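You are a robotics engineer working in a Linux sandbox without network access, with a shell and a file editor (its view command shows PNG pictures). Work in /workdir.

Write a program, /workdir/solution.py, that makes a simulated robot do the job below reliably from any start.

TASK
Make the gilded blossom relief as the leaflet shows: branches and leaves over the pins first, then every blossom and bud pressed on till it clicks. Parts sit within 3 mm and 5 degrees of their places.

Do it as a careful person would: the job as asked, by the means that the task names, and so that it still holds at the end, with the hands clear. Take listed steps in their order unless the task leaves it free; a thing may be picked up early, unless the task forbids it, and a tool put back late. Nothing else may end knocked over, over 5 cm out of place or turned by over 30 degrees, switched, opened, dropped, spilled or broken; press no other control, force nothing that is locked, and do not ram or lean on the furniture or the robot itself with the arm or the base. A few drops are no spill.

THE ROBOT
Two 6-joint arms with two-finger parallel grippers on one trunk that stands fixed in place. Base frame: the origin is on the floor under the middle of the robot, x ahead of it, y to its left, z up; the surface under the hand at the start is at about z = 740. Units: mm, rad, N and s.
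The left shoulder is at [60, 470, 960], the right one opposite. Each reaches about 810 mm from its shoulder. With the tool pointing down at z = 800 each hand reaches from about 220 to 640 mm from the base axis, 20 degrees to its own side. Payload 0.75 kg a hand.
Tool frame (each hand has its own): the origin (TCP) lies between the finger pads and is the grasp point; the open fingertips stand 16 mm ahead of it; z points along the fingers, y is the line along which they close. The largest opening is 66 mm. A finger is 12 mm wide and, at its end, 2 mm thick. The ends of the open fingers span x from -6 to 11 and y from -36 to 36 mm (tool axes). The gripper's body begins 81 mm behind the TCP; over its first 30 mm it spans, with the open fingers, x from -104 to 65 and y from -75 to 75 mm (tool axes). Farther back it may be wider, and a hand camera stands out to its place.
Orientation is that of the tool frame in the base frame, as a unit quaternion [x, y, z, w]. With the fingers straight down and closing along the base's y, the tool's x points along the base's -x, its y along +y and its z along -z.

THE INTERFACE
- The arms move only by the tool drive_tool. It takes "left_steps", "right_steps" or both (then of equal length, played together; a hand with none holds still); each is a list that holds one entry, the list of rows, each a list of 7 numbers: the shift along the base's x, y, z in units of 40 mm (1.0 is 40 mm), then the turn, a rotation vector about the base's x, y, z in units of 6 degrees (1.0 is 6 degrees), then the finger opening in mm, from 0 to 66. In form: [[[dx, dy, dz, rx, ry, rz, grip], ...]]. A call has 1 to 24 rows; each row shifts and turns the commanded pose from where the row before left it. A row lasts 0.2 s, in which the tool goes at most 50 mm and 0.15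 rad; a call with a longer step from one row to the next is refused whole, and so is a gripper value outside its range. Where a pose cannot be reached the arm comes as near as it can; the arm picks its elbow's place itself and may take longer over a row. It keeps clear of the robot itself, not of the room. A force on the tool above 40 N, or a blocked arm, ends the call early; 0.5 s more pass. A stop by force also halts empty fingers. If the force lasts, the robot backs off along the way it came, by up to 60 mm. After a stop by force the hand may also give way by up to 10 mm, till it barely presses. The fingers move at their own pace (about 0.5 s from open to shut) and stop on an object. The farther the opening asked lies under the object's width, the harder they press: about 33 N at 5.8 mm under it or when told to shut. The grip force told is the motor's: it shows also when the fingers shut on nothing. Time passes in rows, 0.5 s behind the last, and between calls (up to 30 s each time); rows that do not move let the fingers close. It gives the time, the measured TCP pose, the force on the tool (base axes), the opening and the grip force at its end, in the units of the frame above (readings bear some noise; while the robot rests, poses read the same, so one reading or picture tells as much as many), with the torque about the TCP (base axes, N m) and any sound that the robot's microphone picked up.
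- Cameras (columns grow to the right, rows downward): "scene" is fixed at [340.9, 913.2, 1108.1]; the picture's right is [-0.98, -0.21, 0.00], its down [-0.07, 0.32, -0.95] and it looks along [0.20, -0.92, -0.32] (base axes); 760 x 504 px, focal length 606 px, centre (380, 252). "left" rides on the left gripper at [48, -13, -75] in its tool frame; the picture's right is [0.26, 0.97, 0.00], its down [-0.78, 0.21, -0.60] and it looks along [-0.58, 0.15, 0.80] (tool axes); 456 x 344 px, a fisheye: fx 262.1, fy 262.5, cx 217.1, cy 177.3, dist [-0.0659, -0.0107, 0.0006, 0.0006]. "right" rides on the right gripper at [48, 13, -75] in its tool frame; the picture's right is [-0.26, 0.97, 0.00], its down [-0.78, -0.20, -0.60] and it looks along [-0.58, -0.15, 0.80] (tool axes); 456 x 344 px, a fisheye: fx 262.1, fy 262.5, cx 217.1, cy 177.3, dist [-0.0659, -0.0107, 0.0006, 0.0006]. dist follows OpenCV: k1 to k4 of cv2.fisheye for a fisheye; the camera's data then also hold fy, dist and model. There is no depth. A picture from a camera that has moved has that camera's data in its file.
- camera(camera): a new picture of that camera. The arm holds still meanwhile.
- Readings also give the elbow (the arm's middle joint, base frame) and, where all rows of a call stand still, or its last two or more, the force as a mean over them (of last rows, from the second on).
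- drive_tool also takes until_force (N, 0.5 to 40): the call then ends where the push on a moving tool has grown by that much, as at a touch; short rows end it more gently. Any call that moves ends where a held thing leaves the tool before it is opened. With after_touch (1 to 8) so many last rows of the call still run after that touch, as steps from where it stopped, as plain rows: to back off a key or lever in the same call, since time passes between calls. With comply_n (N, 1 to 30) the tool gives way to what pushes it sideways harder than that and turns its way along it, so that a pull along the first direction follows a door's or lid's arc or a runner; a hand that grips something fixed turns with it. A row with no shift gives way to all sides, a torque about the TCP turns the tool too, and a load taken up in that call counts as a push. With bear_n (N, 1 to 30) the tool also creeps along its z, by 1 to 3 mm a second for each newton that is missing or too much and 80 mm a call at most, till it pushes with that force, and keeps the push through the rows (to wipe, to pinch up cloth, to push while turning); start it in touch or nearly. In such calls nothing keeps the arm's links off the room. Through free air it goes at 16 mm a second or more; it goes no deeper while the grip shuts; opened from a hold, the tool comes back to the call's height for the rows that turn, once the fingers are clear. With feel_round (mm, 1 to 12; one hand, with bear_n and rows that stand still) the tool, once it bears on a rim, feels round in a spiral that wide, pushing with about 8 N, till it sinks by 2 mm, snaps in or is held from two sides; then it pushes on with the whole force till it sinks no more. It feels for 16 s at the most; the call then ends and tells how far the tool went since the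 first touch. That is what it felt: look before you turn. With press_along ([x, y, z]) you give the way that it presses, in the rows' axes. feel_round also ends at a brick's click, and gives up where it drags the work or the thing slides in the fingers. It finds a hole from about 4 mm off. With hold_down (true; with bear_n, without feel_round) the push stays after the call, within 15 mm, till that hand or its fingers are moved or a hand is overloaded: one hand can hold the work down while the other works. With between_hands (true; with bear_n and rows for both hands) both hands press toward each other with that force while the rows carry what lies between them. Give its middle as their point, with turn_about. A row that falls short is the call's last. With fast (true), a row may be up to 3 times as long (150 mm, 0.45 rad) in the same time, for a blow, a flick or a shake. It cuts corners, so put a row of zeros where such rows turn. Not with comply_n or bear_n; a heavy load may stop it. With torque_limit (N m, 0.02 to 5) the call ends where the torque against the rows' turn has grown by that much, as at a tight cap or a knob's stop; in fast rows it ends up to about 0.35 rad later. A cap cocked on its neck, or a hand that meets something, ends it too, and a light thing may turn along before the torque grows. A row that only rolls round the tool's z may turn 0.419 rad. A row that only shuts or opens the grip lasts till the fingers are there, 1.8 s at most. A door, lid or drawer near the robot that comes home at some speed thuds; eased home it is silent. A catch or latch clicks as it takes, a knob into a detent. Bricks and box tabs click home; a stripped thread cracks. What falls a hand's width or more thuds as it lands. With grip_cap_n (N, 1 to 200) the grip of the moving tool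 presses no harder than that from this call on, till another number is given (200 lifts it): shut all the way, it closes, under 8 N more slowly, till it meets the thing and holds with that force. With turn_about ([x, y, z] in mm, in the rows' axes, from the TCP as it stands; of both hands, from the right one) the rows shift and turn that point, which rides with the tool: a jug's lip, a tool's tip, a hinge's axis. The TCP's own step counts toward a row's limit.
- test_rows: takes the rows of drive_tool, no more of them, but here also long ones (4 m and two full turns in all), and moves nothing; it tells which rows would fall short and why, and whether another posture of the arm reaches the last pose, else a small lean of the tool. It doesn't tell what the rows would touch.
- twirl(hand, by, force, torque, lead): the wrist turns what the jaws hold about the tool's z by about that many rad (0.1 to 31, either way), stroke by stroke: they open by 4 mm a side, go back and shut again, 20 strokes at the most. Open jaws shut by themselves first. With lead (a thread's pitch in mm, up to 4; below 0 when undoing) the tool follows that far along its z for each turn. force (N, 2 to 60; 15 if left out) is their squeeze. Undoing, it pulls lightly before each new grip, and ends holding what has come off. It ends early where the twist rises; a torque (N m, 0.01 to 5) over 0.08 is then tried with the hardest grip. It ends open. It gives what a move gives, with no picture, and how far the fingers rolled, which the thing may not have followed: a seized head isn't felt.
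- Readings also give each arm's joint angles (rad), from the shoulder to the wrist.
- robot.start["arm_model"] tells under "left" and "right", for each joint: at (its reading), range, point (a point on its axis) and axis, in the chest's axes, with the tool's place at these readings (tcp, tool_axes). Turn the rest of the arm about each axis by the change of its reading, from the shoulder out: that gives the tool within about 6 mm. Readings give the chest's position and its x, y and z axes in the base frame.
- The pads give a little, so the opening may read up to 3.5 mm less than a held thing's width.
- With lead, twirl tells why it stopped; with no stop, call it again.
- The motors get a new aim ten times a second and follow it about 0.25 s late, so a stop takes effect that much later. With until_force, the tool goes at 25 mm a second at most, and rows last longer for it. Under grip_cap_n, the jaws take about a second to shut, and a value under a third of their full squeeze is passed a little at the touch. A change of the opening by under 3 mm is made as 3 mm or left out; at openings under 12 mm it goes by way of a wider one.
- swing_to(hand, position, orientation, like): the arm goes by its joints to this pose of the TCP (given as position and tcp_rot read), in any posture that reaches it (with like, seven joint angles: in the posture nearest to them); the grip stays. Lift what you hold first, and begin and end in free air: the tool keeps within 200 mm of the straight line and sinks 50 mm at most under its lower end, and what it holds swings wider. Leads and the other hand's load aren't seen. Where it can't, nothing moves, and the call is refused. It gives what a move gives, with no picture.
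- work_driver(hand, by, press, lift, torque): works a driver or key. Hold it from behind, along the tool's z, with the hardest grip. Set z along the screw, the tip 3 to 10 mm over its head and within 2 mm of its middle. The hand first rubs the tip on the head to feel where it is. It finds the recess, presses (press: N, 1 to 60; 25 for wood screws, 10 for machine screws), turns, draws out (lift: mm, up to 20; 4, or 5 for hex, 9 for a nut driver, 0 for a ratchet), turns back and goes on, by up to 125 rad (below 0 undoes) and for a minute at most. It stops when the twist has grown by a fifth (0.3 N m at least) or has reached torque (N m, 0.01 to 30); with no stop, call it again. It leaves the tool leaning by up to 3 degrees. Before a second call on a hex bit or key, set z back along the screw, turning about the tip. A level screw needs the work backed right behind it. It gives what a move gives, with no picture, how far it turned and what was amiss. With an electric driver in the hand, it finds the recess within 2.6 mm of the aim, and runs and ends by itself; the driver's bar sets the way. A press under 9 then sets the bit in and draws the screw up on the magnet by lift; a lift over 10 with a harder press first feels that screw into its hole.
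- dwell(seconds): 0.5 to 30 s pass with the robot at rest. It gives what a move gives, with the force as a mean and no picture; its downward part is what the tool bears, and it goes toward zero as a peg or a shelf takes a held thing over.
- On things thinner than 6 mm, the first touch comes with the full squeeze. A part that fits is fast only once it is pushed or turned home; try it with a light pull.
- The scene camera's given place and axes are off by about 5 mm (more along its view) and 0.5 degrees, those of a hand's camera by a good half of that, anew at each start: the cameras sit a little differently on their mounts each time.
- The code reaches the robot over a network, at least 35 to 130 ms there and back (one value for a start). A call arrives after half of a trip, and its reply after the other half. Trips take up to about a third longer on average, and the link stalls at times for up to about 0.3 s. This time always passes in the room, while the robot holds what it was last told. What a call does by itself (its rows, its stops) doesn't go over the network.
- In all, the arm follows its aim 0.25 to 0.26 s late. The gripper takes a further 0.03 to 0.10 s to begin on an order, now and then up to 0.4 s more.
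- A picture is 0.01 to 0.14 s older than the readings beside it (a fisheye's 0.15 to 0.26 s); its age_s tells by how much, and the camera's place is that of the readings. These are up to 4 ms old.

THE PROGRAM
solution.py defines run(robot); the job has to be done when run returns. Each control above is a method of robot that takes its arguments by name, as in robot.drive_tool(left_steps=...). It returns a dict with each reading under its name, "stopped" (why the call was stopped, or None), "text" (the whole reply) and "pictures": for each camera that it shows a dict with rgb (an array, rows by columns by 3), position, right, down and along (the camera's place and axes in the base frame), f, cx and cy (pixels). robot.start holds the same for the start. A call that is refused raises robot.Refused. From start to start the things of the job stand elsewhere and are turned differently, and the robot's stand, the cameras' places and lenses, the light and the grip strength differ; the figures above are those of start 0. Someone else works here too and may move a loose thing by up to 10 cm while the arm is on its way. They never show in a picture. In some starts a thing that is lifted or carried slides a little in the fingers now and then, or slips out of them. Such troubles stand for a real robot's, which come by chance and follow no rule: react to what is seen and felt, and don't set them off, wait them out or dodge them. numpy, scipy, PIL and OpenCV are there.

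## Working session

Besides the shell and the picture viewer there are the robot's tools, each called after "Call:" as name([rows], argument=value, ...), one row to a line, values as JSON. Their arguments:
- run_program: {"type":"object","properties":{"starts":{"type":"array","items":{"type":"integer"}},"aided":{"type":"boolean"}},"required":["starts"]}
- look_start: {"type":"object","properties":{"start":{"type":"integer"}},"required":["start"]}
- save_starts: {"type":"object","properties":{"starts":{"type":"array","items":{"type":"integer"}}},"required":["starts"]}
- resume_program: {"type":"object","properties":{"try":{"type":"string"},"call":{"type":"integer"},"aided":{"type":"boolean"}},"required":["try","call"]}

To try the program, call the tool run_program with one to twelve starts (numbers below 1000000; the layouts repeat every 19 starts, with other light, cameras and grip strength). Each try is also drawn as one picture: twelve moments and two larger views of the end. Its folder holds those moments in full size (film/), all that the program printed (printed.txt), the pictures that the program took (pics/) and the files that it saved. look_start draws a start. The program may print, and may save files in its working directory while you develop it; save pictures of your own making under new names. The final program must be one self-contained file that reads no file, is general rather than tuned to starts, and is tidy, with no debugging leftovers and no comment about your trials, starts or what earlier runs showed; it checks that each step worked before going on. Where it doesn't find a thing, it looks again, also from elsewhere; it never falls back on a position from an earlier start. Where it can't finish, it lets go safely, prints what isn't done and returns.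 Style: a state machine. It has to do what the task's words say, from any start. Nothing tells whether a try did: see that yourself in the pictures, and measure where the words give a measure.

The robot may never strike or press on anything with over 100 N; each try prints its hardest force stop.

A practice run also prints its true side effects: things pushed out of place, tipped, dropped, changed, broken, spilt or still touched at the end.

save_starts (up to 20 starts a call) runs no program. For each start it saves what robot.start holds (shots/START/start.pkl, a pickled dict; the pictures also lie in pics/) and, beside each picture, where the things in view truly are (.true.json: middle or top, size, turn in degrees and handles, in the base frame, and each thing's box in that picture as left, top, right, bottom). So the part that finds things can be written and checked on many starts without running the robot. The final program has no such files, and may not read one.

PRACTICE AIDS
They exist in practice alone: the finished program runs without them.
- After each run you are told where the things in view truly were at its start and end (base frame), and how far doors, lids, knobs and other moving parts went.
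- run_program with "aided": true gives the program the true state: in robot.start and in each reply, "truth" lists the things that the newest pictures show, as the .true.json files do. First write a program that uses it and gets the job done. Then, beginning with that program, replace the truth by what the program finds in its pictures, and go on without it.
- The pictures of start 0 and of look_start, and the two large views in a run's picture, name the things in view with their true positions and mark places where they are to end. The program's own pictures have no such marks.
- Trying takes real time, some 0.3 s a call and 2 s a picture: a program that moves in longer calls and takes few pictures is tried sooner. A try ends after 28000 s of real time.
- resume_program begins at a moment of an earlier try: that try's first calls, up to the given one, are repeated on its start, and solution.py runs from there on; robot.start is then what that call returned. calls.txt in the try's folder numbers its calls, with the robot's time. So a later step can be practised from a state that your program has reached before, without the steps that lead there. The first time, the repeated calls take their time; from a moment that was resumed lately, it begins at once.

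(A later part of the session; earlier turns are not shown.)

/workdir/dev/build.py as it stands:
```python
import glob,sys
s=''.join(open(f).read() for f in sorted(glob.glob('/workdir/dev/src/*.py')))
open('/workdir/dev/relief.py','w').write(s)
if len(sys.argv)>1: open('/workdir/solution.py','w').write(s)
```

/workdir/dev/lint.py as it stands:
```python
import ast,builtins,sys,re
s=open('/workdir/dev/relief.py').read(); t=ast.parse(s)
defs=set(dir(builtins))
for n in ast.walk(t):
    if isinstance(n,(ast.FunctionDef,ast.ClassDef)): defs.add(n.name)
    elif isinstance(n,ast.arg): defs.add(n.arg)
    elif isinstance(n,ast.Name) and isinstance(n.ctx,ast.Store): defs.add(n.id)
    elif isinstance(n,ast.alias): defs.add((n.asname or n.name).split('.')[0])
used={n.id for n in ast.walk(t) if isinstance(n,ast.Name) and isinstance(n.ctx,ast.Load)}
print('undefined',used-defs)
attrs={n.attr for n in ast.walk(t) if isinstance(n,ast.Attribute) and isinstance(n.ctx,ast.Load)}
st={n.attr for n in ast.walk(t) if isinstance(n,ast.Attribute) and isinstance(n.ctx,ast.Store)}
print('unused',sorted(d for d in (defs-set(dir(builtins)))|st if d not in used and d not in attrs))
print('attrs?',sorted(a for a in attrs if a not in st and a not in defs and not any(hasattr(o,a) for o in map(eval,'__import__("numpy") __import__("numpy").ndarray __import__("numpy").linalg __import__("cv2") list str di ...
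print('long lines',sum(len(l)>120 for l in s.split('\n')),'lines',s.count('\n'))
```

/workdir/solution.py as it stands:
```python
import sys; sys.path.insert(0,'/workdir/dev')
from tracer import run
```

```bash
cd /workdir/dev; cat src/c_vision.py src/d_arm.py
```

```text
# ---------------------------------------------------------------- pictures

def shades(rgb):
    """Brightness and two colour differences, all logarithmic."""
    log = np.log(np.asarray(rgb, np.float32) + 12)
    return np.stack([.2 * log.sum(-1), log[..., 0] - log[..., 1], .7 * (log[..., 1] - log[..., 2])], -1)


SHADES = shades(list(COLOURS.values()))


def sample(image, pixels):
    return cv2.remap(image, pixels.astype(np.float32), None, cv2.INTER_LINEAR, borderMode=cv2.BORDER_REPLICATE)


class Match:
    """A model laid on a picture: its pose in the camera's axes, how sure that is, and how well the edges agree."""

    def __init__(self, pose, covariance, agreeing=0, visible=0):
        self.pose, self.covariance, self.agreeing, self.visible = pose, covariance, agreeing, visible
        self.score = agreeing / (visible + 4)
        self.merit = agreeing * self.score


class Picture:
    """A picture of a hand's fisheye camera. Bodies are pairs of solids and a pose in the camera's axes."""

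    def __init__(self, data):
        self.rgb = np.asarray(data['rgb'])
        self.size = np.array(self.rgb.shape[1::-1])
        u, _, vt = np.linalg.svd(np.array([data['right'], data['down'], data['along']], float).T)
        self.told = frame(u @ vt, data['position'])
        self.focal = np.array([data['f'], data['fy']])
        self.centre = np.array([data['cx'], data['cy']])
        self.lens = np.r_[data['dist'][::-1], 1]
        self.shades = shades(self.rgb)
        self.light = (self.rgb.astype(np.float32) / 255) ** 2.2 * 255
        self.hidden = np.zeros(self.size[::-1] * 2, bool)

    def project(self, points):
        off = np.maximum(np.hypot(points[..., 0], points[..., 1]), 1e-9)
        angle = np.minimum(np.arctan2(off, points[..., 2]), 1.6)
        return points[..., :2] * (angle * np.polyval(self.lens, angle ** 2) / off)[..., None] * self.focal + self.centre

    def shows(self, pixels):
        """Which pixels lie within the lens's circle and aren't hidden."""
        inside = ((pixels > 4) & (pixels < self.size - 5)).all(-1) & (norm(pixels - self.size / 2) < 236)
        return inside & ~self.lookup(self.hidden, pixels)

    def lookup(self, fine, pixels):
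        """Reads an image of twice the picture's resolution."""
        at = np.clip(np.round(pixels * 2 + .5).astype(int), 0, self.size * 2 - 1)
        return fine[at[..., 1], at[..., 0]]

    def outlines(self, bodies, own=False):
        """For each solid in front of the camera: its distance, `own`, its material, its rim and the rim's pixels."""
        found = []
        for solids, pose in bodies:
            eye = inv(pose)[:3, 3]
            for solid in solids:
                middle = apply(pose, solid.middle)
                if middle[2] + solid.radius < .5 * norm(middle):
                    continue
                rim = solid.rim(eye)
                rim = np.vstack([rim, rim[:1]])
                rays = (rim - eye) / norm(rim - eye)[:, None]
                way = np.r_[0, np.cumsum(norm(np.diff(rays, axis=0)) + 1e-9)] * self.focal[0]
                steps = np.linspace(0, way[-1], max(12, int(way[-1] / (5 if solid.radius > 100 else 1.6))), False)
                rim = np.stack([np.interp(steps, way, column) for column in rim.T], 1)
                found.append((norm(solid.key - eye), own, MATERIAL[solid.colour], rim,
                              self.project(apply(pose, rim))))
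        return found

    def paint(self, outlines):
        """An image of the outlines' numbers, from 1 on."""
        numbers = np.zeros(self.hidden.shape, np.uint16)
        for number, outline in enumerate(outlines):
            cv2.fillPoly(numbers, [np.round((outline[4] * 2 + .5) * 16).astype(np.int32)], number + 1, shift=4)
        return numbers

    def hide(self, body, margin):
        disc = cv2.getStructuringElement(cv2.MORPH_ELLIPSE, (4 * margin + 1,) * 2)
        self.hidden |= cv2.dilate(self.paint(self.outlines([body])), disc) > 0

    def edges(self, body, others):
        """A body's visible edge points among other outlines, their pixels and normals, and both sides' materials."""
        found = sorted(self.outlines([body], True) + others, key=lambda outline: -outline[0])
        numbers = self.paint(found)
        materials = np.array([MATERIAL['table']] + [outline[2] for outline in found])
        parts = [(np.zeros((0, 3)), np.zeros((0, 2)), np.zeros((0, 2)), np.zeros(0, int))]
        for number, (_, own, _, rim, pixels) in enumerate(found):
            if own:
                normals = (np.roll(pixels, -1, 0) - np.roll(pixels, 1, 0))[:, ::-1] * (1, -1)
                normals *= np.sign((normals * (pixels - pixels.mean(0))).sum()) / (norm(normals)[:, None] + 1e-9)
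                parts.append((rim, pixels, normals, np.full(len(rim), number + 1)))
        points, pixels, normals, own = map(np.concatenate, zip(*parts))
        deep, within, beyond, far = (self.lookup(numbers, pixels + off * normals) for off in (-2.2, -1, 1.2, 2.6))
        inner, outer = materials[own], materials[beyond]
        keep = ((materials[deep] == inner) & (materials[within] == inner) & (beyond < own) & (outer != inner)
                & (materials[far] == outer) & self.shows(pixels)
                & ((inner != MATERIAL['finger']) | (points[:, 2] > -22)))
        return points[keep], pixels[keep], normals[keep], inner[keep], outer[keep]

    def seek(self, pixels, normals, inner, outer, reach, shaded=False):
        """How far along its normal each edge really lies, and whether it was found.

        In shade or glare the materials don't tell an edge's contrast, so with `shaded` it is measured."""
        steps = np.arange(-reach - 3, reach + 3.01, .5)
        lines = pixels[:, None] + steps[None, :, None] * normals[:, None]
        seen = sample(self.shades, lines)
        contrast = seen[:, :4].mean(1) - seen[:, -4:].mean(1) if shaded else SHADES[inner] - SHADES[outer]
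        contrast /= np.maximum((contrast ** 2).sum(1), .05)[:, None]
        level = np.einsum('ijk,ik->ij', seen, contrast)
        count, rows = len(steps) - 12, np.arange(len(pixels))
        fall = sum(level[:, 6 - k:6 - k + count] - level[:, 6 + k:6 + k + count] for k in (1, 2, 3, 4)) / 3.2
        best = (np.minimum(fall, .8 + .2 * fall) * np.exp(-.5 * (steps[6:-6] / (1.1 * reach)) ** 2)).argmax(1)
        light = sample(self.light, lines)[rows[:, None], best[:, None] + np.arange(13)]
        outside = light[:, 10:12].mean(1)
        change = light[:, 1:3].mean(1) - outside
        # Leaving out the background's own colour keeps its shadows from shifting the edge.
        alike = outside * ((change * outside).sum(1) / ((outside ** 2).sum(1) + 1e-6))[:, None]
        axis = change if shaded else change - .9 * alike
        share = np.einsum('ijk,ik->ij', light, axis / ((change * axis).sum(1) + 1e-4)[:, None])
        slope = np.maximum(-np.diff(share), 0)[:, 1:-1] ** 2
        off = steps[6 + best] + slope @ (np.arange(10) - 4.5) * .5 / (slope.sum(1) + 1e-6)
        return off, (fall[rows, best] > .3) & (best > 0) & (best < count - 1)

    def match(self, solids, guess, covariance, others=(), widest=6, shaded=False):
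        """Moves a model from the guessed pose, within the given doubt, till its edges lie on the picture's.

        A seventh unknown is how far blur has moved all the edges outward."""
        prior, x, others = np.linalg.inv(block_diag(covariance, .15 ** 2)), np.zeros(7), self.outlines(others)
        for reach in [reach for reach in (24, 16, 10, 6, 4, 2, 2) if reach <= widest]:
            points, pixels, normals, inner, outer = self.edges((solids, guess @ twist(x[:6])), others)
            if len(points) < 8:
                return Match(guess, covariance)
            off, found = self.seek(pixels, normals, inner, outer, reach, shaded)
            aims = (pixels * normals).sum(1) + off

            def miss(seven):
                return (self.project(apply(guess @ twist(seven[:6]), points)) * normals).sum(1) + seven[6] - aims

            for _ in range(3):
                misses = miss(x)
                slopes = np.stack([miss(x + step) - misses for step in np.eye(7) * 1e-4], 1) / 1e-4
                weights = found / (1 + (misses / (.4 * reach)) ** 2) ** 2 / (.3 * reach) ** 2
                information = slopes.T @ (slopes * weights[:, None]) + prior
                x = x - np.linalg.solve(information, slopes.T @ (weights * misses) + prior @ x)
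        agreeing = (found & (abs(miss(x)) < 1)).sum()
        return Match(guess @ twist(x[:6]), np.linalg.inv(information)[:6, :6], agreeing, len(points))

    def candidates(self, kind, camera, floor, middle, half, count, aslant=False):
        """Scores and rough poses for a kind on a level floor, from its colour in a square of the floor.

        Aslant, the kind's height is allowed for, and one spot may give several yaws."""
        ticks = np.arange(-half - kind.radius, half + kind.radius, kind.cell)
        grid = np.stack([*np.meshgrid(ticks + middle[0], ticks + middle[1]),
                         np.full((len(ticks),) * 2, floor + kind.level)], -1)
        pixels = self.project(apply(inv(camera), grid))
        seen = self.shows(pixels)
        if seen.sum() < 50:
            return []
        view = sample(self.shades, pixels)
        bright = np.where(seen, view[..., 0], np.median(view[seen][:, 0]))
        ground = cv2.medianBlur((bright * 70).astype(np.uint8), int(32 / kind.cell) * 2 + 1) / np.float32(70)
        share = colour_share(kind.colour, bright - ground, view[..., 1], view[..., 2] / .7)
        stencils = kind.stencils(camera[:3, 3] - (*middle[:2], floor)) if aslant else kind.plans
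        share = np.pad(np.where(seen, share, .4).astype(np.float32), len(stencils[0]) // 2, 'edge')
        scores = np.array([cv2.matchTemplate(share, stencil, cv2.TM_CCORR) for stencil in stencils])
        found = []
        while len(found) < count and scores.max() > .2:
            turn, row, column = np.unravel_index(scores.argmax(), scores.shape)
            found.append((scores.max(), flat(*grid[row, column, :2], floor, kind.yaws[turn])))
            for alike in np.flatnonzero(abs(wrap(kind.yaws - kind.yaws[turn])) < (.7 if aslant else 4)):
                scores[alike][norm(grid - grid[row, column]) < 25] = 0
        return found


def colour_share(colour, bright, red, yellow):
    """0 to 1: how well a pixel suits a colour, from its brightness over the ground and its two tints."""
    def over(value, limit, width=.1):
        return np.clip((value - limit) / width + .5, 0, 1)

    if colour == 'gold':
        return over(yellow, .6, .2) * over(red, .05) * over(bright, -.5)
    if colour == 'green':
        return over(-red, .07)
    if colour == 'red':
        return over(red, .8, .2)
    if colour == 'pink':
        return over(red, .3) * over(-yellow, -.15) * over(-red, -1., .2)
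    if colour == 'white':
        return over(bright, .08, .08) * over(-red, -.27) * over(red, -.08) * over(-yellow, -.55, .2)
    return over(-bright, .22, .16) * over(red, .14) * over(-red, -.7) * over(-yellow, -.65, .2) * over(yellow, .02)


# ---------------------------------------------------------------- the arms

LINK_TO_TOOL = ry(np.pi / 2)
REACH = 592.  # of the wrist, from the shoulder
JOINTS = [0, 1, 3, 4, 5, 6]  # the readings that belong to the six joints
STIFFNESS = np.array([43, 265, 227, 10, 37, 10]) * 1e3  # N mm / rad
TIP = np.array([4., 0., 14.])  # between the fingertips, in the tool's axes
OPEN = 66.


class Arm:
    """One arm's geometry and drive.

    `angles` are as the motors read them, and `aim` is what the motors were last told. `errors` (six of the joints,
    six of the camera's mount) turn readings into true poses; `fingers` is the tool's pose in the camera's axes."""

    def __init__(self, robot, side):
        self.robot, self.side = robot, side
        self.sign = 1 if side == 'left' else -1
        model = robot.start['arm_model'][side]
        joints = np.array([model['point'][1], model['point'][3], model['point'][5], model['tcp']], float)
        self.shoulder = joints[0] + robot.start['chest position']
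        self.lengths = norm(np.diff(joints, axis=0))
        self.senses, self.zeros, self.readings = np.array([-self.sign, 1, 1, -self.sign, 1, -self.sign]), 0., 0
        self.read(robot.start)
        self.lowest = self.angles[1] + model['range'][1][1] - model['at'][1]
        self.aim, self.grip = self.angles + self.springs(self.angles)[0], OPEN
        self.halted, self.clicked, self.parked = False, False, False
        self.mount = inv(self.forward(self.angles)) @ Picture(robot.start['pictures'][side]).told
        self.fingers, self.errors, self.finger_fits = inv(self.mount), np.zeros(12), []

    def forward(self, angles):
        upper = rz(angles[0]) @ ry(angles[1])
        lower = upper @ ry(angles[2])
        hand = lower @ rx(angles[3]) @ ry(angles[4]) @ rx(angles[5])
        return frame(hand @ LINK_TO_TOOL, self.shoulder + self.lengths @ [upper[:, 0], lower[:, 0], hand[:, 0]])

    def backward(self, pose):
        a, b, c = self.lengths
        wrist = pose[:3, 3] - c * pose[:3, 2] - self.shoulder
        d = min(norm(wrist), a + b - 1e-3)
        waist = heading_of(wrist)
        upper = -np.arctan2(wrist[2], norm(wrist[:2])) - np.arccos((a * a + d * d - b * b) / (2 * a * d))
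        elbow = np.arccos((d * d - a * a - b * b) / (2 * a * b))
        m = (rz(waist) @ ry(upper + elbow)).T @ pose[:3, :3] @ LINK_TO_TOOL.T
        return np.array([waist, upper, elbow, np.arctan2(m[1, 0], -m[2, 0]), np.arccos(np.clip(m[0, 0], -1, 1)),
                         np.arctan2(m[0, 1], m[0, 2])])

    def slopes(self, angles):
        """How the tool turns and shifts, in its own axes, with each joint."""
        back = inv(self.forward(angles))
        return np.array([untwist(back @ self.forward(angles + step)) for step in np.eye(6) * 1e-5]).T / 1e-5

    def shifts(self, point):
        """How a point of the tool shifts, in the base's axes, with each joint."""
        slopes = self.slopes(self.angles)
        return self.tool()[:3, :3] @ (slopes[3:] + np.cross(slopes[:3].T, point).T)

    def camera(self, angles, errors=None):
        errors = self.errors if errors is None else errors
        return self.forward(angles + errors[:6]) @ self.mount @ twist(errors[6:])

    def tool(self, angles=None):
        """Where the tool truly is."""
        return self.camera(self.angles if angles is None else angles) @ self.fingers

    def angles_for(self, tool):
        return self.backward(tool @ inv(self.mount @ twist(self.errors[6:]) @ self.fingers)) - self.errors[:6]

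    def stretch(self, tool):
        """How far the wrist is from the shoulder."""
        return norm(tool[:3, 3] - self.lengths[2] * tool[:3, 2] - self.shoulder)

    def reaches(self, tool):
        if not 230 < self.stretch(tool) < REACH:
            return False
        angles = self.angles_for(tool)
        return angles[1] < self.lowest and .12 < angles[4] < 2.1 and abs(angles[3]) < 1.7 and abs(angles[5]) < 2.8

    def bearing(self, point):
        return heading_of(point[:2] - self.shoulder[:2])

    def distance(self, point):
        return norm(point[:2] - self.shoulder[:2])

    def read(self, reply):
        """Blends the joints' readings with the tool's, which are finer in position."""
        pose = frame(Rotation.from_quat(reply[self.side + '_tcp_rot']).as_matrix(), reply[self.side + '_position'])
        joints, angles = np.array(reply[self.side + '_joint angles'])[JOINTS] * self.senses, self.backward(pose)
        self.readings += 1
        self.zeros += (angles - joints - self.zeros) / self.readings
        weighted = self.slopes(angles) * np.repeat([.6, .006], 3)[:, None]
        self.angles = angles + np.linalg.solve(weighted.T @ weighted + np.eye(6), joints + self.zeros - angles)
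        self.opening = reply[self.side + '_width']
        self.force = np.array(reply[self.side + '_wrist_force'])

    @staticmethod
    def springs(angles):
        """A joint rests at its aim less a sag, give or take its friction's slack; both grow with its load."""
        forearm = .6 * np.cos(angles[1] + angles[2])
        whole = np.cos(angles[1]) + forearm
        return (np.array([0, -.015 * whole, -.01 * forearm, 0, 0, 0]),
                np.array([.002, .003 + .008 * whole, .005, .0025, .003, .0025]))

    def learn(self, before, trust):
        """After a move in free air, a joint that went has used up its slack; that tells where its aim is."""
        sag, slack = self.springs(self.angles)
        moved, lag = self.angles - before, self.aim - self.angles - sag
        self.aim = self.aim + trust * (np.clip(lag + np.sign(moved) * (abs(moved) > .0015), -slack, slack) - lag)

    def drive(self, aims, pace=45):
        """Leads the joints' aim through the given angles, by at most `pace` mm in a row, and rests."""
        rows, pose = [], self.forward(self.aim)
        for aim in aims:
            goal = self.forward(np.r_[aim[0], min(aim[1], self.lowest - .003), aim[2:]])
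            move, turn = goal[:3, 3] - pose[:3, 3], logm(goal[:3, :3] @ pose[:3, :3].T)
            count = int(max(norm(move) / pace, norm(turn) / .14)) + 1
            rows += [(np.r_[move / count / 40, turn / count / (6 * DEG), self.grip].tolist(),
                      frame(expm(turn * k / count) @ pose[:3, :3], pose[:3, 3] + move * k / count))
                     for k in range(1, count + 1)]
            pose = goal
        rows.append(([0.] * 6 + [float(self.grip)], pose))
        for begin in range(0, len(rows), 24):
            batch = rows[begin:begin + 24]
            reply = self.robot.drive_tool(**{self.side + '_steps': [[row for row, _ in batch]]})
            self.read(reply)
            self.aim, self.parked = self.backward(batch[-1][1]), False
            self.clicked |= 'snap' in reply['text']
            self.halted = bool(reply['stopped']) or 'out of reach' in reply['text']
            if self.halted:
                self.aim = self.angles
                break

    def move(self, tools, pace=45, free=True):
        """Goes through true tool poses, with the joints' sag and slack allowed for."""
        aims, path = [], [self.angles] + [self.angles_for(tool) for tool in tools]
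        for before, goal in zip(path, path[1:]):
            sag, slack = self.springs(goal)
            aims.append(goal + sag + slack * np.clip((goal - before) / .003, -1, 1))
        self.drive(aims, pace)
        if free and not self.halted:
            self.learn(path[-2], [.2, .6, .5, .3, .5, .3])

    def nudge(self, step, point=TIP, free=True):
        """Shifts a point of the tool a little. The aim isn't turned, as the arm follows turns only in jerks."""
        effect, before = self.shifts(point), self.angles
        cause = np.linalg.solve(self.slopes(before), np.vstack([np.zeros((3, 3)), self.tool()[:3, :3].T]))
        sag, slack = self.springs(self.angles)
        lag, order = np.clip(self.aim - self.angles - sag, -slack, slack), np.zeros(3)
        for _ in range(100):
            wound = lag + cause @ order
            order += .4 * (step - effect @ (wound - np.clip(wound, -slack, slack)))
        self.drive([self.backward(shift(order) @ self.forward(self.aim))], 5)
        if free and not self.halted:
            self.learn(before, .8)

    def press(self, force, point=TIP):
        """Winds the joints up so that a point of the tool pushes straight down; a force of 0 unwinds them."""
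        windup = -force * self.shifts(point)[2] / STIFFNESS
        sag, slack = self.springs(self.angles)
        aim = self.angles + sag + windup + np.clip(windup, -slack, slack)
        self.drive([(self.aim + aim) / 2, aim])

    def set_grip(self, opening):
        self.grip = min(opening, OPEN)
        self.drive([])

    def miss(self, goal, point=TIP):
        return apply(goal, point) - apply(self.tool(), point)

    def route(self, goal, points):
        """Poses on the joints' straight way to a goal, lifted so that the given points of the tool don't dip."""
        start, end = self.angles, self.angles_for(goal)
        tools = [self.tool(angles) for angles in np.linspace(start, end, int(abs(end - start).max() / .08) + 2)]
        lows = np.array([apply(tool, points)[:, 2].min() for tool in tools])
        lifts = np.maximum(np.linspace(lows[0], lows[-1], len(lows)) - lows, 0)
        return [shift(0, 0, lift) @ tool for lift, tool in zip(lifts, tools)][1:]

    def find_fingers(self, picture):
        """Learns how the camera sits on the hand. A fit that has caught on a finger's hollow shows by its roll."""
        wedges, doubt, fits = finger_solids(self.opening)[:2], spread([.007] * 3, [3] * 3), []
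        for offset in product((0, -6, 6), repeat=3):
            match = picture.match(wedges, inv(self.mount) @ shift(*offset), doubt, widest=16)
            error = untwist(self.mount @ match.pose)
            fits.append((match.score - 6 * abs(error[2]), error))
        self.finger_fits.append(max(fits, key=first)[1])
        self.fingers = inv(self.mount) @ twist(np.median(self.finger_fits, 0))

    def photograph(self):
        reply = self.robot.camera(camera=self.side)
        self.clicked |= 'snap' in reply['text']
        self.drive([])
        return Picture(reply['pictures'][self.side])
```

```bash
cd /workdir/dev; cat src/e_scene.py; sed -n 330,357p src/g_job.py
```

```text
# ---------------------------------------------------------------- what is known of the table

# Ways in which a part may slide in the fingers: a lean, a turn, and shifts along the tool's x and z.
SLIDES = np.vstack([np.zeros(4), np.diag([.25, .2, 4, 4]), -np.diag([.25, .2, 4, 4])])


class Part:
    """A loose part with its pose in the base frame. It is `known` once it has been seen from near by."""

    def __init__(self, kind, pose, known=False):
        self.kind, self.pose, self.known, self.floor = kind, pose, known, pose[2, 3]


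class Place:
    """Where a part belongs, in the panel's axes; `filled` is the pose in which a part has been seen there."""

    def __init__(self, kind, u, v, z):
        self.kind, self.pose = kind, shift(u, v, z)
        self.filled, self.clicked, self.presses = None, False, 0

    def sits_on(self, pin):
        return norm(self.kind.holes + self.pose[:2, 3] - pin).min() < 1

    def __str__(self):
        return '%s at (%.0f, %.0f)' % (self.kind.name, *self.pose[:2, 3])


class Hold:
    """A part's pose in the tool's axes. A picture tells its depth badly, so fits start from an anchor."""

    def __init__(self, kind, pose):
        self.kind, self.pose, self.anchor, self.depth_doubt, self.gauged = kind, pose, pose, 1., False

    def see(self, pose):
        """Takes a fitted pose; a part that has slid gets a new anchor."""
        slide = untwist(inv(self.anchor) @ pose)
        if norm(slide[:3]) > .06 or norm(slide[3:]) > 3:
            self.anchor, self.depth_doubt, self.gauged = pose, 1.5, False
        self.pose = pose

    def gauge(self, eye, lower_by):
        """Moves the part along the line of sight, since a touch has shown it to be that much lower."""
        ray = apply(inv(self.pose), eye) - [0, 0, self.kind.level]
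        self.pose = self.anchor = self.pose @ shift(-lower_by * ray / ray[2])
        self.depth_doubt, self.gauged = .15, True


class View:
    """A picture, with the arm's angles when it was taken and, once found, the panel's pose as it shows it."""

    def __init__(self, arm, picture):
        self.arm, self.picture, self.angles = arm, picture, arm.angles
        self.panel = None

    @property
    def camera(self):
        return self.arm.camera(self.angles)


class Scene:
    """A Kalman filter over both arms' errors and the panel's pose, and a list of the loose parts."""

    PANEL_AT = slice(24, 28)
    ARM_DOUBT = np.r_[[.012] * 3, [.045] * 3, [.007] * 3, [2.5] * 3]
    ARM_NOISE = np.r_[[.0007] * 3, [.0015] * 3, [.0005] * 3, [.15] * 3]

    def __init__(self, arms):
        self.state = np.r_[np.zeros(24), 520, 0, 740, 0]
        self.doubt = spread(self.ARM_DOUBT, self.ARM_DOUBT, 1, 1, 1.5, .01)
        self.share = {arm: slice(12 * n, 12 * n + 12) for n, arm in enumerate(arms)}
        for arm in arms:
            arm.errors = self.state[self.share[arm]]
        self.panel_known, self.creep, self.parts = False, (0, 0), []
        self.places = [Place(kind, *kind.middle, FACE) for kind in BRANCHES]
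        self.places += [Place(LEAF, u, v, FACE) for u, v in LEAF_PINS]
        self.places += [Place(kind, u, v, SHOULDER) for kind, pins in
                        ((BUD, LEAF_PINS), (PINK, PINK_PINS), (WHITE, WHITE_PINS)) for u, v in pins]

    @property
    def panel(self):
        return flat(*self.state[self.PANEL_AT])

    @property
    def table(self):
        return self.state[26]

    def relief(self, without=None):
        """The panel with what lies on it, as solids in the panel's axes."""
        return PANEL.solids + [solid for place in self.places if place.filled is not None and place is not without
                               for solid in moved(place.kind.solids, place.filled)]

    def loosen_panel(self, distance, angle, pose=None):
        """Allows for the panel having moved, to a given pose if that is known."""
        self.doubt[self.PANEL_AT, self.PANEL_AT] += spread(distance, distance, 0, angle)
        if pose is not None:
            self.state[[24, 25, 27]] = pose[0, 3], pose[1, 3], yaw_of(pose)

    def view(self, arm, picture):
        """Blots the fingers out of a new picture; the first pictures also tell where they are."""
        if arm.opening > 60 and len(arm.finger_fits) < 7:
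            arm.find_fingers(picture)
        picture.hide((finger_solids(arm.opening), arm.fingers), 3)
        return View(arm, picture)

    def forecast(self, view, body):
        """A body's pose in the camera's axes, how it hangs on the state, and the doubt about it."""
        def seen(state):
            return inv(view.arm.camera(view.angles, state[self.share[view.arm]])) @ body(state)

        pose, slopes = seen(self.state), np.zeros((6, 28))
        for k in np.r_[self.share[view.arm], self.PANEL_AT]:
            slopes[:, k] = untwist(inv(pose) @ seen(self.state + 1e-5 * np.eye(28)[k])) / 1e-5
        noise = slopes[:, self.share[view.arm]] * self.ARM_NOISE
        return pose, slopes, slopes @ self.doubt @ slopes.T + noise @ noise.T

    def settle_waists(self):
        """Takes the waists' errors as known, since one arm's views can't tell them from the panel's pose."""
        for k in (0, 12):
            self.doubt -= np.outer(self.doubt[k], self.doubt[k]) / (self.doubt[k, k] + 1e-9)
        self.creep = .7, .003

    def find_panel(self, view, others=(), anywhere=True):
        """Fits the panel to a view, where it was or else anywhere, and learns from that."""
        self.loosen_panel(*self.creep)
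        solids = self.relief()
        match = self.fit_panel(view, self.panel, solids, others) if self.panel_known else Match(None, None)
        if match.score < .75 and anywhere:
            found = view.picture.candidates(PANEL, view.camera, self.table, (450, 0), 280, 2)
            poses = [pose @ turn for _, pose in found for turn in PANEL.turns]
            if self.panel_known:
                poses.append(self.panel)
            best = max((self.fit_panel(view, pose, solids, others, 50) for pose in poses),
                       key=lambda rival: rival.merit, default=match)
            if best.merit > max(1.3 * match.merit, 45) and best.score > .55:
                match, self.panel_known = best, True
                self.loosen_panel(50, .5, view.camera @ match.pose)
        if match.score < .5 or match.agreeing < 30:
            return False
        before = self.state.copy()
        for _ in range(2):
            guess, slopes, doubt = self.forecast(view, lambda state: flat(*state[self.PANEL_AT]))
            gain = self.doubt @ slopes.T @ np.linalg.inv(doubt)
            self.state[:] = before + gain @ (untwist(inv(guess) @ match.pose) + slopes @ (self.state - before))
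        self.doubt -= gain @ (doubt - match.covariance) @ gain.T
        self.doubt = (self.doubt + self.doubt.T) / 2
        view.panel = view.camera @ match.pose
        return True

    def fit_panel(self, view, pose, solids, others, slack=0):
        """Fits the panel near a pose; the slack is in mm, on top of the filter's doubt."""
        offset = inv(self.panel) @ pose
        guess, _, doubt = self.forecast(view, lambda state: flat(*state[self.PANEL_AT]) @ offset)
        doubt += spread(0, 0, slack / 100, slack, slack, 0)
        pixels = 3 * view.picture.focal[0] * np.sqrt(np.trace(doubt[3:, 3:]) + 1e4 * doubt[2, 2]) / norm(guess[:3, 3])
        return view.picture.match(solids, guess, doubt, others, max(6, pixels))

    def fit_part(self, view, kind, pose, others, widest, shaded=False):
        """Fits a part that lies level near the given pose."""
        guess, _, doubt = self.forecast(view, lambda state: shift(0, 0, state[26] - self.table) @ pose)
        doubt += spread([.004 if kind is kind.upright else .03] * 2, .001 if kind is BUD else .15, 6, 6, .2)
        return view.picture.match(kind.solids, guess, doubt, others, widest, shaded)

    def things(self, camera, without=None):
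        """The panel and the loose parts, as bodies in a camera's axes."""
        return [(self.relief(), inv(camera) @ self.panel)] + [(part.kind.solids, inv(camera) @ part.pose)
                                                              for part in self.parts if part is not without]

    def refit(self, view, part, least):
        """Finds a loose part again from near by; tells whether it still lies there."""
        kind, others, pose = part.kind, self.things(view.camera, part), part.pose
        if kind is not kind.upright:
            pose = flat(*pose[:2, 3], part.floor, yaw_of(pose))
        turns = (0, .33, -.33) if kind in (LEAF, PINK, WHITE) else (0,)
        limits = {False: least, True: least if self.on_panel(pose[:3, 3]) else .8}
        for shaded, turn in product(limits, turns):
            match = self.fit_part(view, kind, pose @ frame(rz(turn * kind.period)), others, 16, shaded)
            if match.score > limits[shaded]:
                part.pose, part.known = view.camera @ match.pose, True
                return True
        return False

    def guess_fallen(self, view, kind, middle, half):
        """Rough poses for a part that may lie any way up, on the table or the panel, the likeliest first."""
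        picture, camera, guesses = view.picture, view.camera, []
        for solids, pose in self.things(camera):
            picture.hide(([solid for solid in solids if solid.colour == kind.colour], pose), 1)
        for lying, raised in product(attitudes(kind), (False, True)):
            floor, side = (self.table + (FACE + 3), 1) if raised else (self.table, -1)
            if self.on_panel(np.r_[middle[:2], 0], side * half) != raised:
                continue
            for score, pose in picture.candidates(lying, camera, floor, middle, half, 4, True):
                point = pose[:3, 3]
                if (norm(point[:2] - middle[:2]) < 1.2 * half and self.on_panel(point, side * 15) == raised
                        and within_table(point)):
                    guesses.append((-score, lying, pose))
        return [guess[1:] for guess in sorted(guesses, key=first)]

    def find_fallen(self, views, kind, middle, half):
        """Matches in the base frame for a fallen part, each fitted to the views in turn; the best come first."""
        others, centre, matches = {view: self.things(view.camera) for view in views}, shift(0, 0, kind.level), []
        for order in permutations(views):
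            for lying, pose in self.guess_fallen(order[0], kind, middle, half)[:32 // len(views)]:
                solids, pose = moved(lying.solids, inv(lying.attitude @ centre)), pose @ lying.attitude @ centre
                doubt, fits = spread([.15 if kind in BRANCHES else .3] * 3, [5] * 3), {}
                for view in order + order[:-1]:
                    widest = 4 if fits else 10
                    fits[view] = view.picture.match(solids, inv(view.camera) @ pose, doubt, others[view], widest)
                    pose, doubt = view.camera @ fits[view].pose, fits[view].covariance + spread([.01] * 3, [.7] * 3)
                pose = pose @ inv(centre)
                if self.may_lie(kind, pose):
                    agreeing, visible = np.sum([(fit.agreeing, fit.visible) for fit in fits.values()], 0)
                    matches.append(Match(pose, doubt, agreeing, visible))
        return sorted(matches, key=lambda match: -match.merit)

    def gap_under(self, kind, pose):
        points = apply(pose, kind.skin)
        return (points[:, 2] - self.table - FACE * self.on_panel(points, -3)).min()

    def may_lie(self, kind, pose):
        """Whether a part rests on something at a pose, and isn't a known one seen twice."""
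        twins = [part.pose @ part.kind.attitude for part in self.parts if part.kind.upright is kind]
        twins += [self.panel @ place.filled for place in self.places if place.kind is kind and place.filled is not None]
        gaps = [norm(apply(twin - pose, kind.level * UP)) for twin in twins]
        return -8 < self.gap_under(kind, pose) < 20 and min(gaps, default=np.inf) > 12

    def add_fallen(self, kind, pose):
        """Adds a loose part in any attitude; one that seems to hover just over its floor is set down on it."""
        gap = self.gap_under(kind, pose)
        if gap < 2.5:
            pose = shift(0, 0, -gap) @ pose
        if lean_of(pose) < 6 * DEG and pose[2, 3] < self.table + 5:
            self.parts.append(Part(kind, flat(*pose[:2, 3], self.table, yaw_of(pose)), True))
        else:
            tumbled = Tumbled(kind, pose[:3, :3])
            self.parts.append(Part(tumbled, pose @ inv(tumbled.attitude), True))

    def carry_along(self, before):
        """Loose parts on the panel go with it."""
        for part in self.parts:
            if (abs((inv(before) @ part.pose)[:2, 3]) < HALF_PANEL).all():
                part.pose = self.panel @ inv(before) @ part.pose

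    def check_place(self, view, place):
        """Fits the part on a place and tells whether it sits down on its pins; its turn is noted."""
        if view.panel is None:
            return False
        kind, panel = place.kind, inv(view.camera) @ view.panel
        seat = place.pose @ frame(rz(round(yaw_of(place.filled) / kind.period) * kind.period))
        doubt = spread(.03, .03, 1e-3 if kind is BUD else .05, 1, 1, 2)
        match = view.picture.match(kind.solids, panel @ seat, doubt, [(self.relief(place), panel)])
        error = inv(panel @ seat) @ match.pose
        if (match.score < .55 or match.agreeing < 25 or norm(error[:2, 3]) > 2.5 or abs(error[2, 3]) > 3
                or lean_of(error) > 4 * DEG):
            return False
        place.filled = seat if kind in BRANCHES else seat @ frame(rz(yaw_of(error)))
        return True

    def fit_held(self, view, hold):
        """Fits a part between the fingers, near where it was gripped or, if it has slid, farther off."""
        def fit(tool_twist, slack, depth, widest):
            guess = view.arm.fingers @ shift(middle) @ twist(np.array(tool_twist, float)) @ shift(-middle) @ hold.anchor
            doubt = spread(np.array([.03, .03, 1e-3 if kind is BUD else .03, 1.5, 1.5]) * slack, depth)
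            return view.picture.match(kind.solids, guess, doubt, behind, widest, shaded=True)

        kind = hold.kind
        middle = apply(hold.anchor, [0, 0, kind.level]) if kind not in BRANCHES else TIP
        behind = [(self.relief(), inv(view.camera) @ self.panel)]
        match = fit([0] * 6, 1, hold.depth_doubt, 6)
        if match.score < .75:
            rivals = [fit([0, lean, turn, x, 0, z], 3, 3, 10) for lean, turn, x, z in SLIDES]
            best = max(rivals, key=lambda rival: rival.merit)
            match = best if best.merit > 1.15 * match.merit else match
        if match.score > .45:
            hold.see(inv(view.arm.fingers) @ match.pose)
        return match.score > .45

    def on_panel(self, point, margin=0.):
        return (abs(apply(inv(self.panel), point)[..., :2]) < HALF_PANEL + margin).all(-1)

    def fast(self, place):
        """Whether the part on a place has clicked home, or lies under one that has."""
        return any(other.clicked and place.sits_on(other.pose[:2, 3]) for other in self.places)

    def tumbled(self):
        return [part for part in self.parts if part.kind is not part.kind.upright]

    def find_parts(self, view, middle, kinds=KINDS, half=240):
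        """Updates the list of loose parts from a square of the table; gives those that were seen."""
        picture, camera, found = view.picture, view.camera, []
        panel = [(PANEL.solids[:1], inv(camera) @ self.panel)]
        for kind in kinds:
            for _, rough in picture.candidates(kind, camera, self.table, middle, half, 2 if kind in BRANCHES else 7):
                distance = norm(rough[:3, 3] - camera[:3, 3])
                if self.on_panel(rough[:3, 3]) or not within_table(rough[:3, 3]) or distance > 480:
                    continue
                match = self.fit_part(view, kind, rough, panel, 10 if distance < 220 else 6)
                outline = picture.focal[0] / distance * (330 if kind in BRANCHES else 2 * np.pi * kind.radius) / 1.6
                least = (.65, .45) if kind in BRANCHES else (.45, .25)
                if match.score > least[0] and match.agreeing > least[1] * outline:
                    found.append((match.score * match.merit / outline, Part(kind, camera @ match.pose)))
        seen = []
        for _, part in sorted(found, key=lambda pair: -pair[0]):
            if not any(overlap(part, other) for other in seen + self.tumbled()):
                seen.append(part)
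        for old in list(self.parts):
            sought = old.kind in kinds and (abs(old.pose[:2, 3] - middle[:2]) < half).all()
            if (sought and in_plain_view(view, old)) or any(overlap(old, part) for part in seen):
                self.parts.remove(old)
        self.parts += seen
        return seen


def in_plain_view(view, part):
    """Whether a part lies so near and so well within a picture that it can't be overlooked."""
    points = apply(inv(view.camera) @ part.pose, np.c_[part.kind.discs[:, :2], part.kind.discs[:, 3] / 2])
    return norm(points).max() < 330 and all(view.picture.shows(view.picture.project(points + off)).all()
                                            for off in np.vstack([np.eye(3), -np.eye(3)]) * 14)


def within_table(point):
    return 185 < point[0] < 900 and abs(point[1]) < 680


def discs_of(kind, pose):
    """A thing's covering discs in the base frame: x, y, radius, top."""
    tops = apply(pose, kind.discs[:, [0, 1, 3]])
    return np.c_[tops[:, :2], kind.discs[:, 2], tops[:, 2]]


def overlap(a, b):
    """Whether two parts must be the same one."""
    these, those = discs_of(a.kind, a.pose), discs_of(b.kind, b.pose)
    near = norm(these[:, None, :2] - those[None, :, :2]) < .7 * (these[:, None, 2] + those[None, :, 2])
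    return max(near.any(0).mean(), near.any(1).mean()) > .3 or (a.kind.upright is b.kind.upright in BRANCHES)


            return self.choose
        way = self.stroke.poses + way_between(self.stroke.poses[-1], goal)
        in_the_way, self.errand = self.planner.clearing(way, self.setbacks)
        if self.errand:
            return self.pick
        return self.setback(self.choose) if in_the_way else self.slide

    def slide(self):
        """Pulls or pushes the panel by one stroke and sees where it has got to."""
        stroke, scene = self.stroke, self.scene
        arm, before = stroke.arm, stroke.poses[0]
        after = self.plan_pull if stroke.pinched else self.plan_push
        self.use(arm)
        arm.grip = OPEN
        view = None if stroke.pinched else self.look_at(before[:2, 3], 160)
        self.travel(shift(0, 0, CLEAR) @ before @ stroke.tool)
        if not self.find_panel(view or self.look()) or distance_left(self.panel, before) > 12:
            return self.setback(after)
        if self.home is None:
            self.home = scene.panel
        tool, arm.grip = self.panel @ stroke.tool, stroke.opening
        if not (self.settle(shift(0, 0, 22) @ tool, 2) and self.settle(tool, 1.5)):
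            return self.setback(after)
        arm.set_grip(0)
        move = stroke.move * (1 + stroke.gap / norm(stroke.move))
        for share in [*np.linspace(0, 1, int(norm(move) / 15) + 2)[1:], 1]:
            miss = arm.miss(shift(move * share) @ tool)
            if arm.halted or norm(miss) > 50 or (stroke.pinched and not 3 < arm.opening < 10):
```

```bash
cd /workdir/dev; python3 build.py x; python3 lint.py; cp -r src src_049; wc ../solution.py; grep -n "open(\|import \|print(\|truth\|sys\b" ../solution.py
```

```text
undefined set()
unused ['_', '__str__']
attrs? ['Refused', 'as_matrix', 'as_rotvec', 'default_rng', 'drive_tool', 'from_matrix', 'from_quat', 'uniform']
long lines 0 lines 2217
  2217  13836 112299 ../solution.py
9:from functools import cache, cached_property
10:from itertools import chain, combinations, islice, permutations, product
12:import cv2
13:import numpy as np
14:from scipy.linalg import block_diag
15:from scipy.optimize import linear_sum_assignment
16:from scipy.spatial.transform import Rotation
2139:    def reopen(self):
2213:        print('Not done, as %s: %s.' % (self.trouble, ', '.join(undone)) if undone else 'The relief is made.')
```

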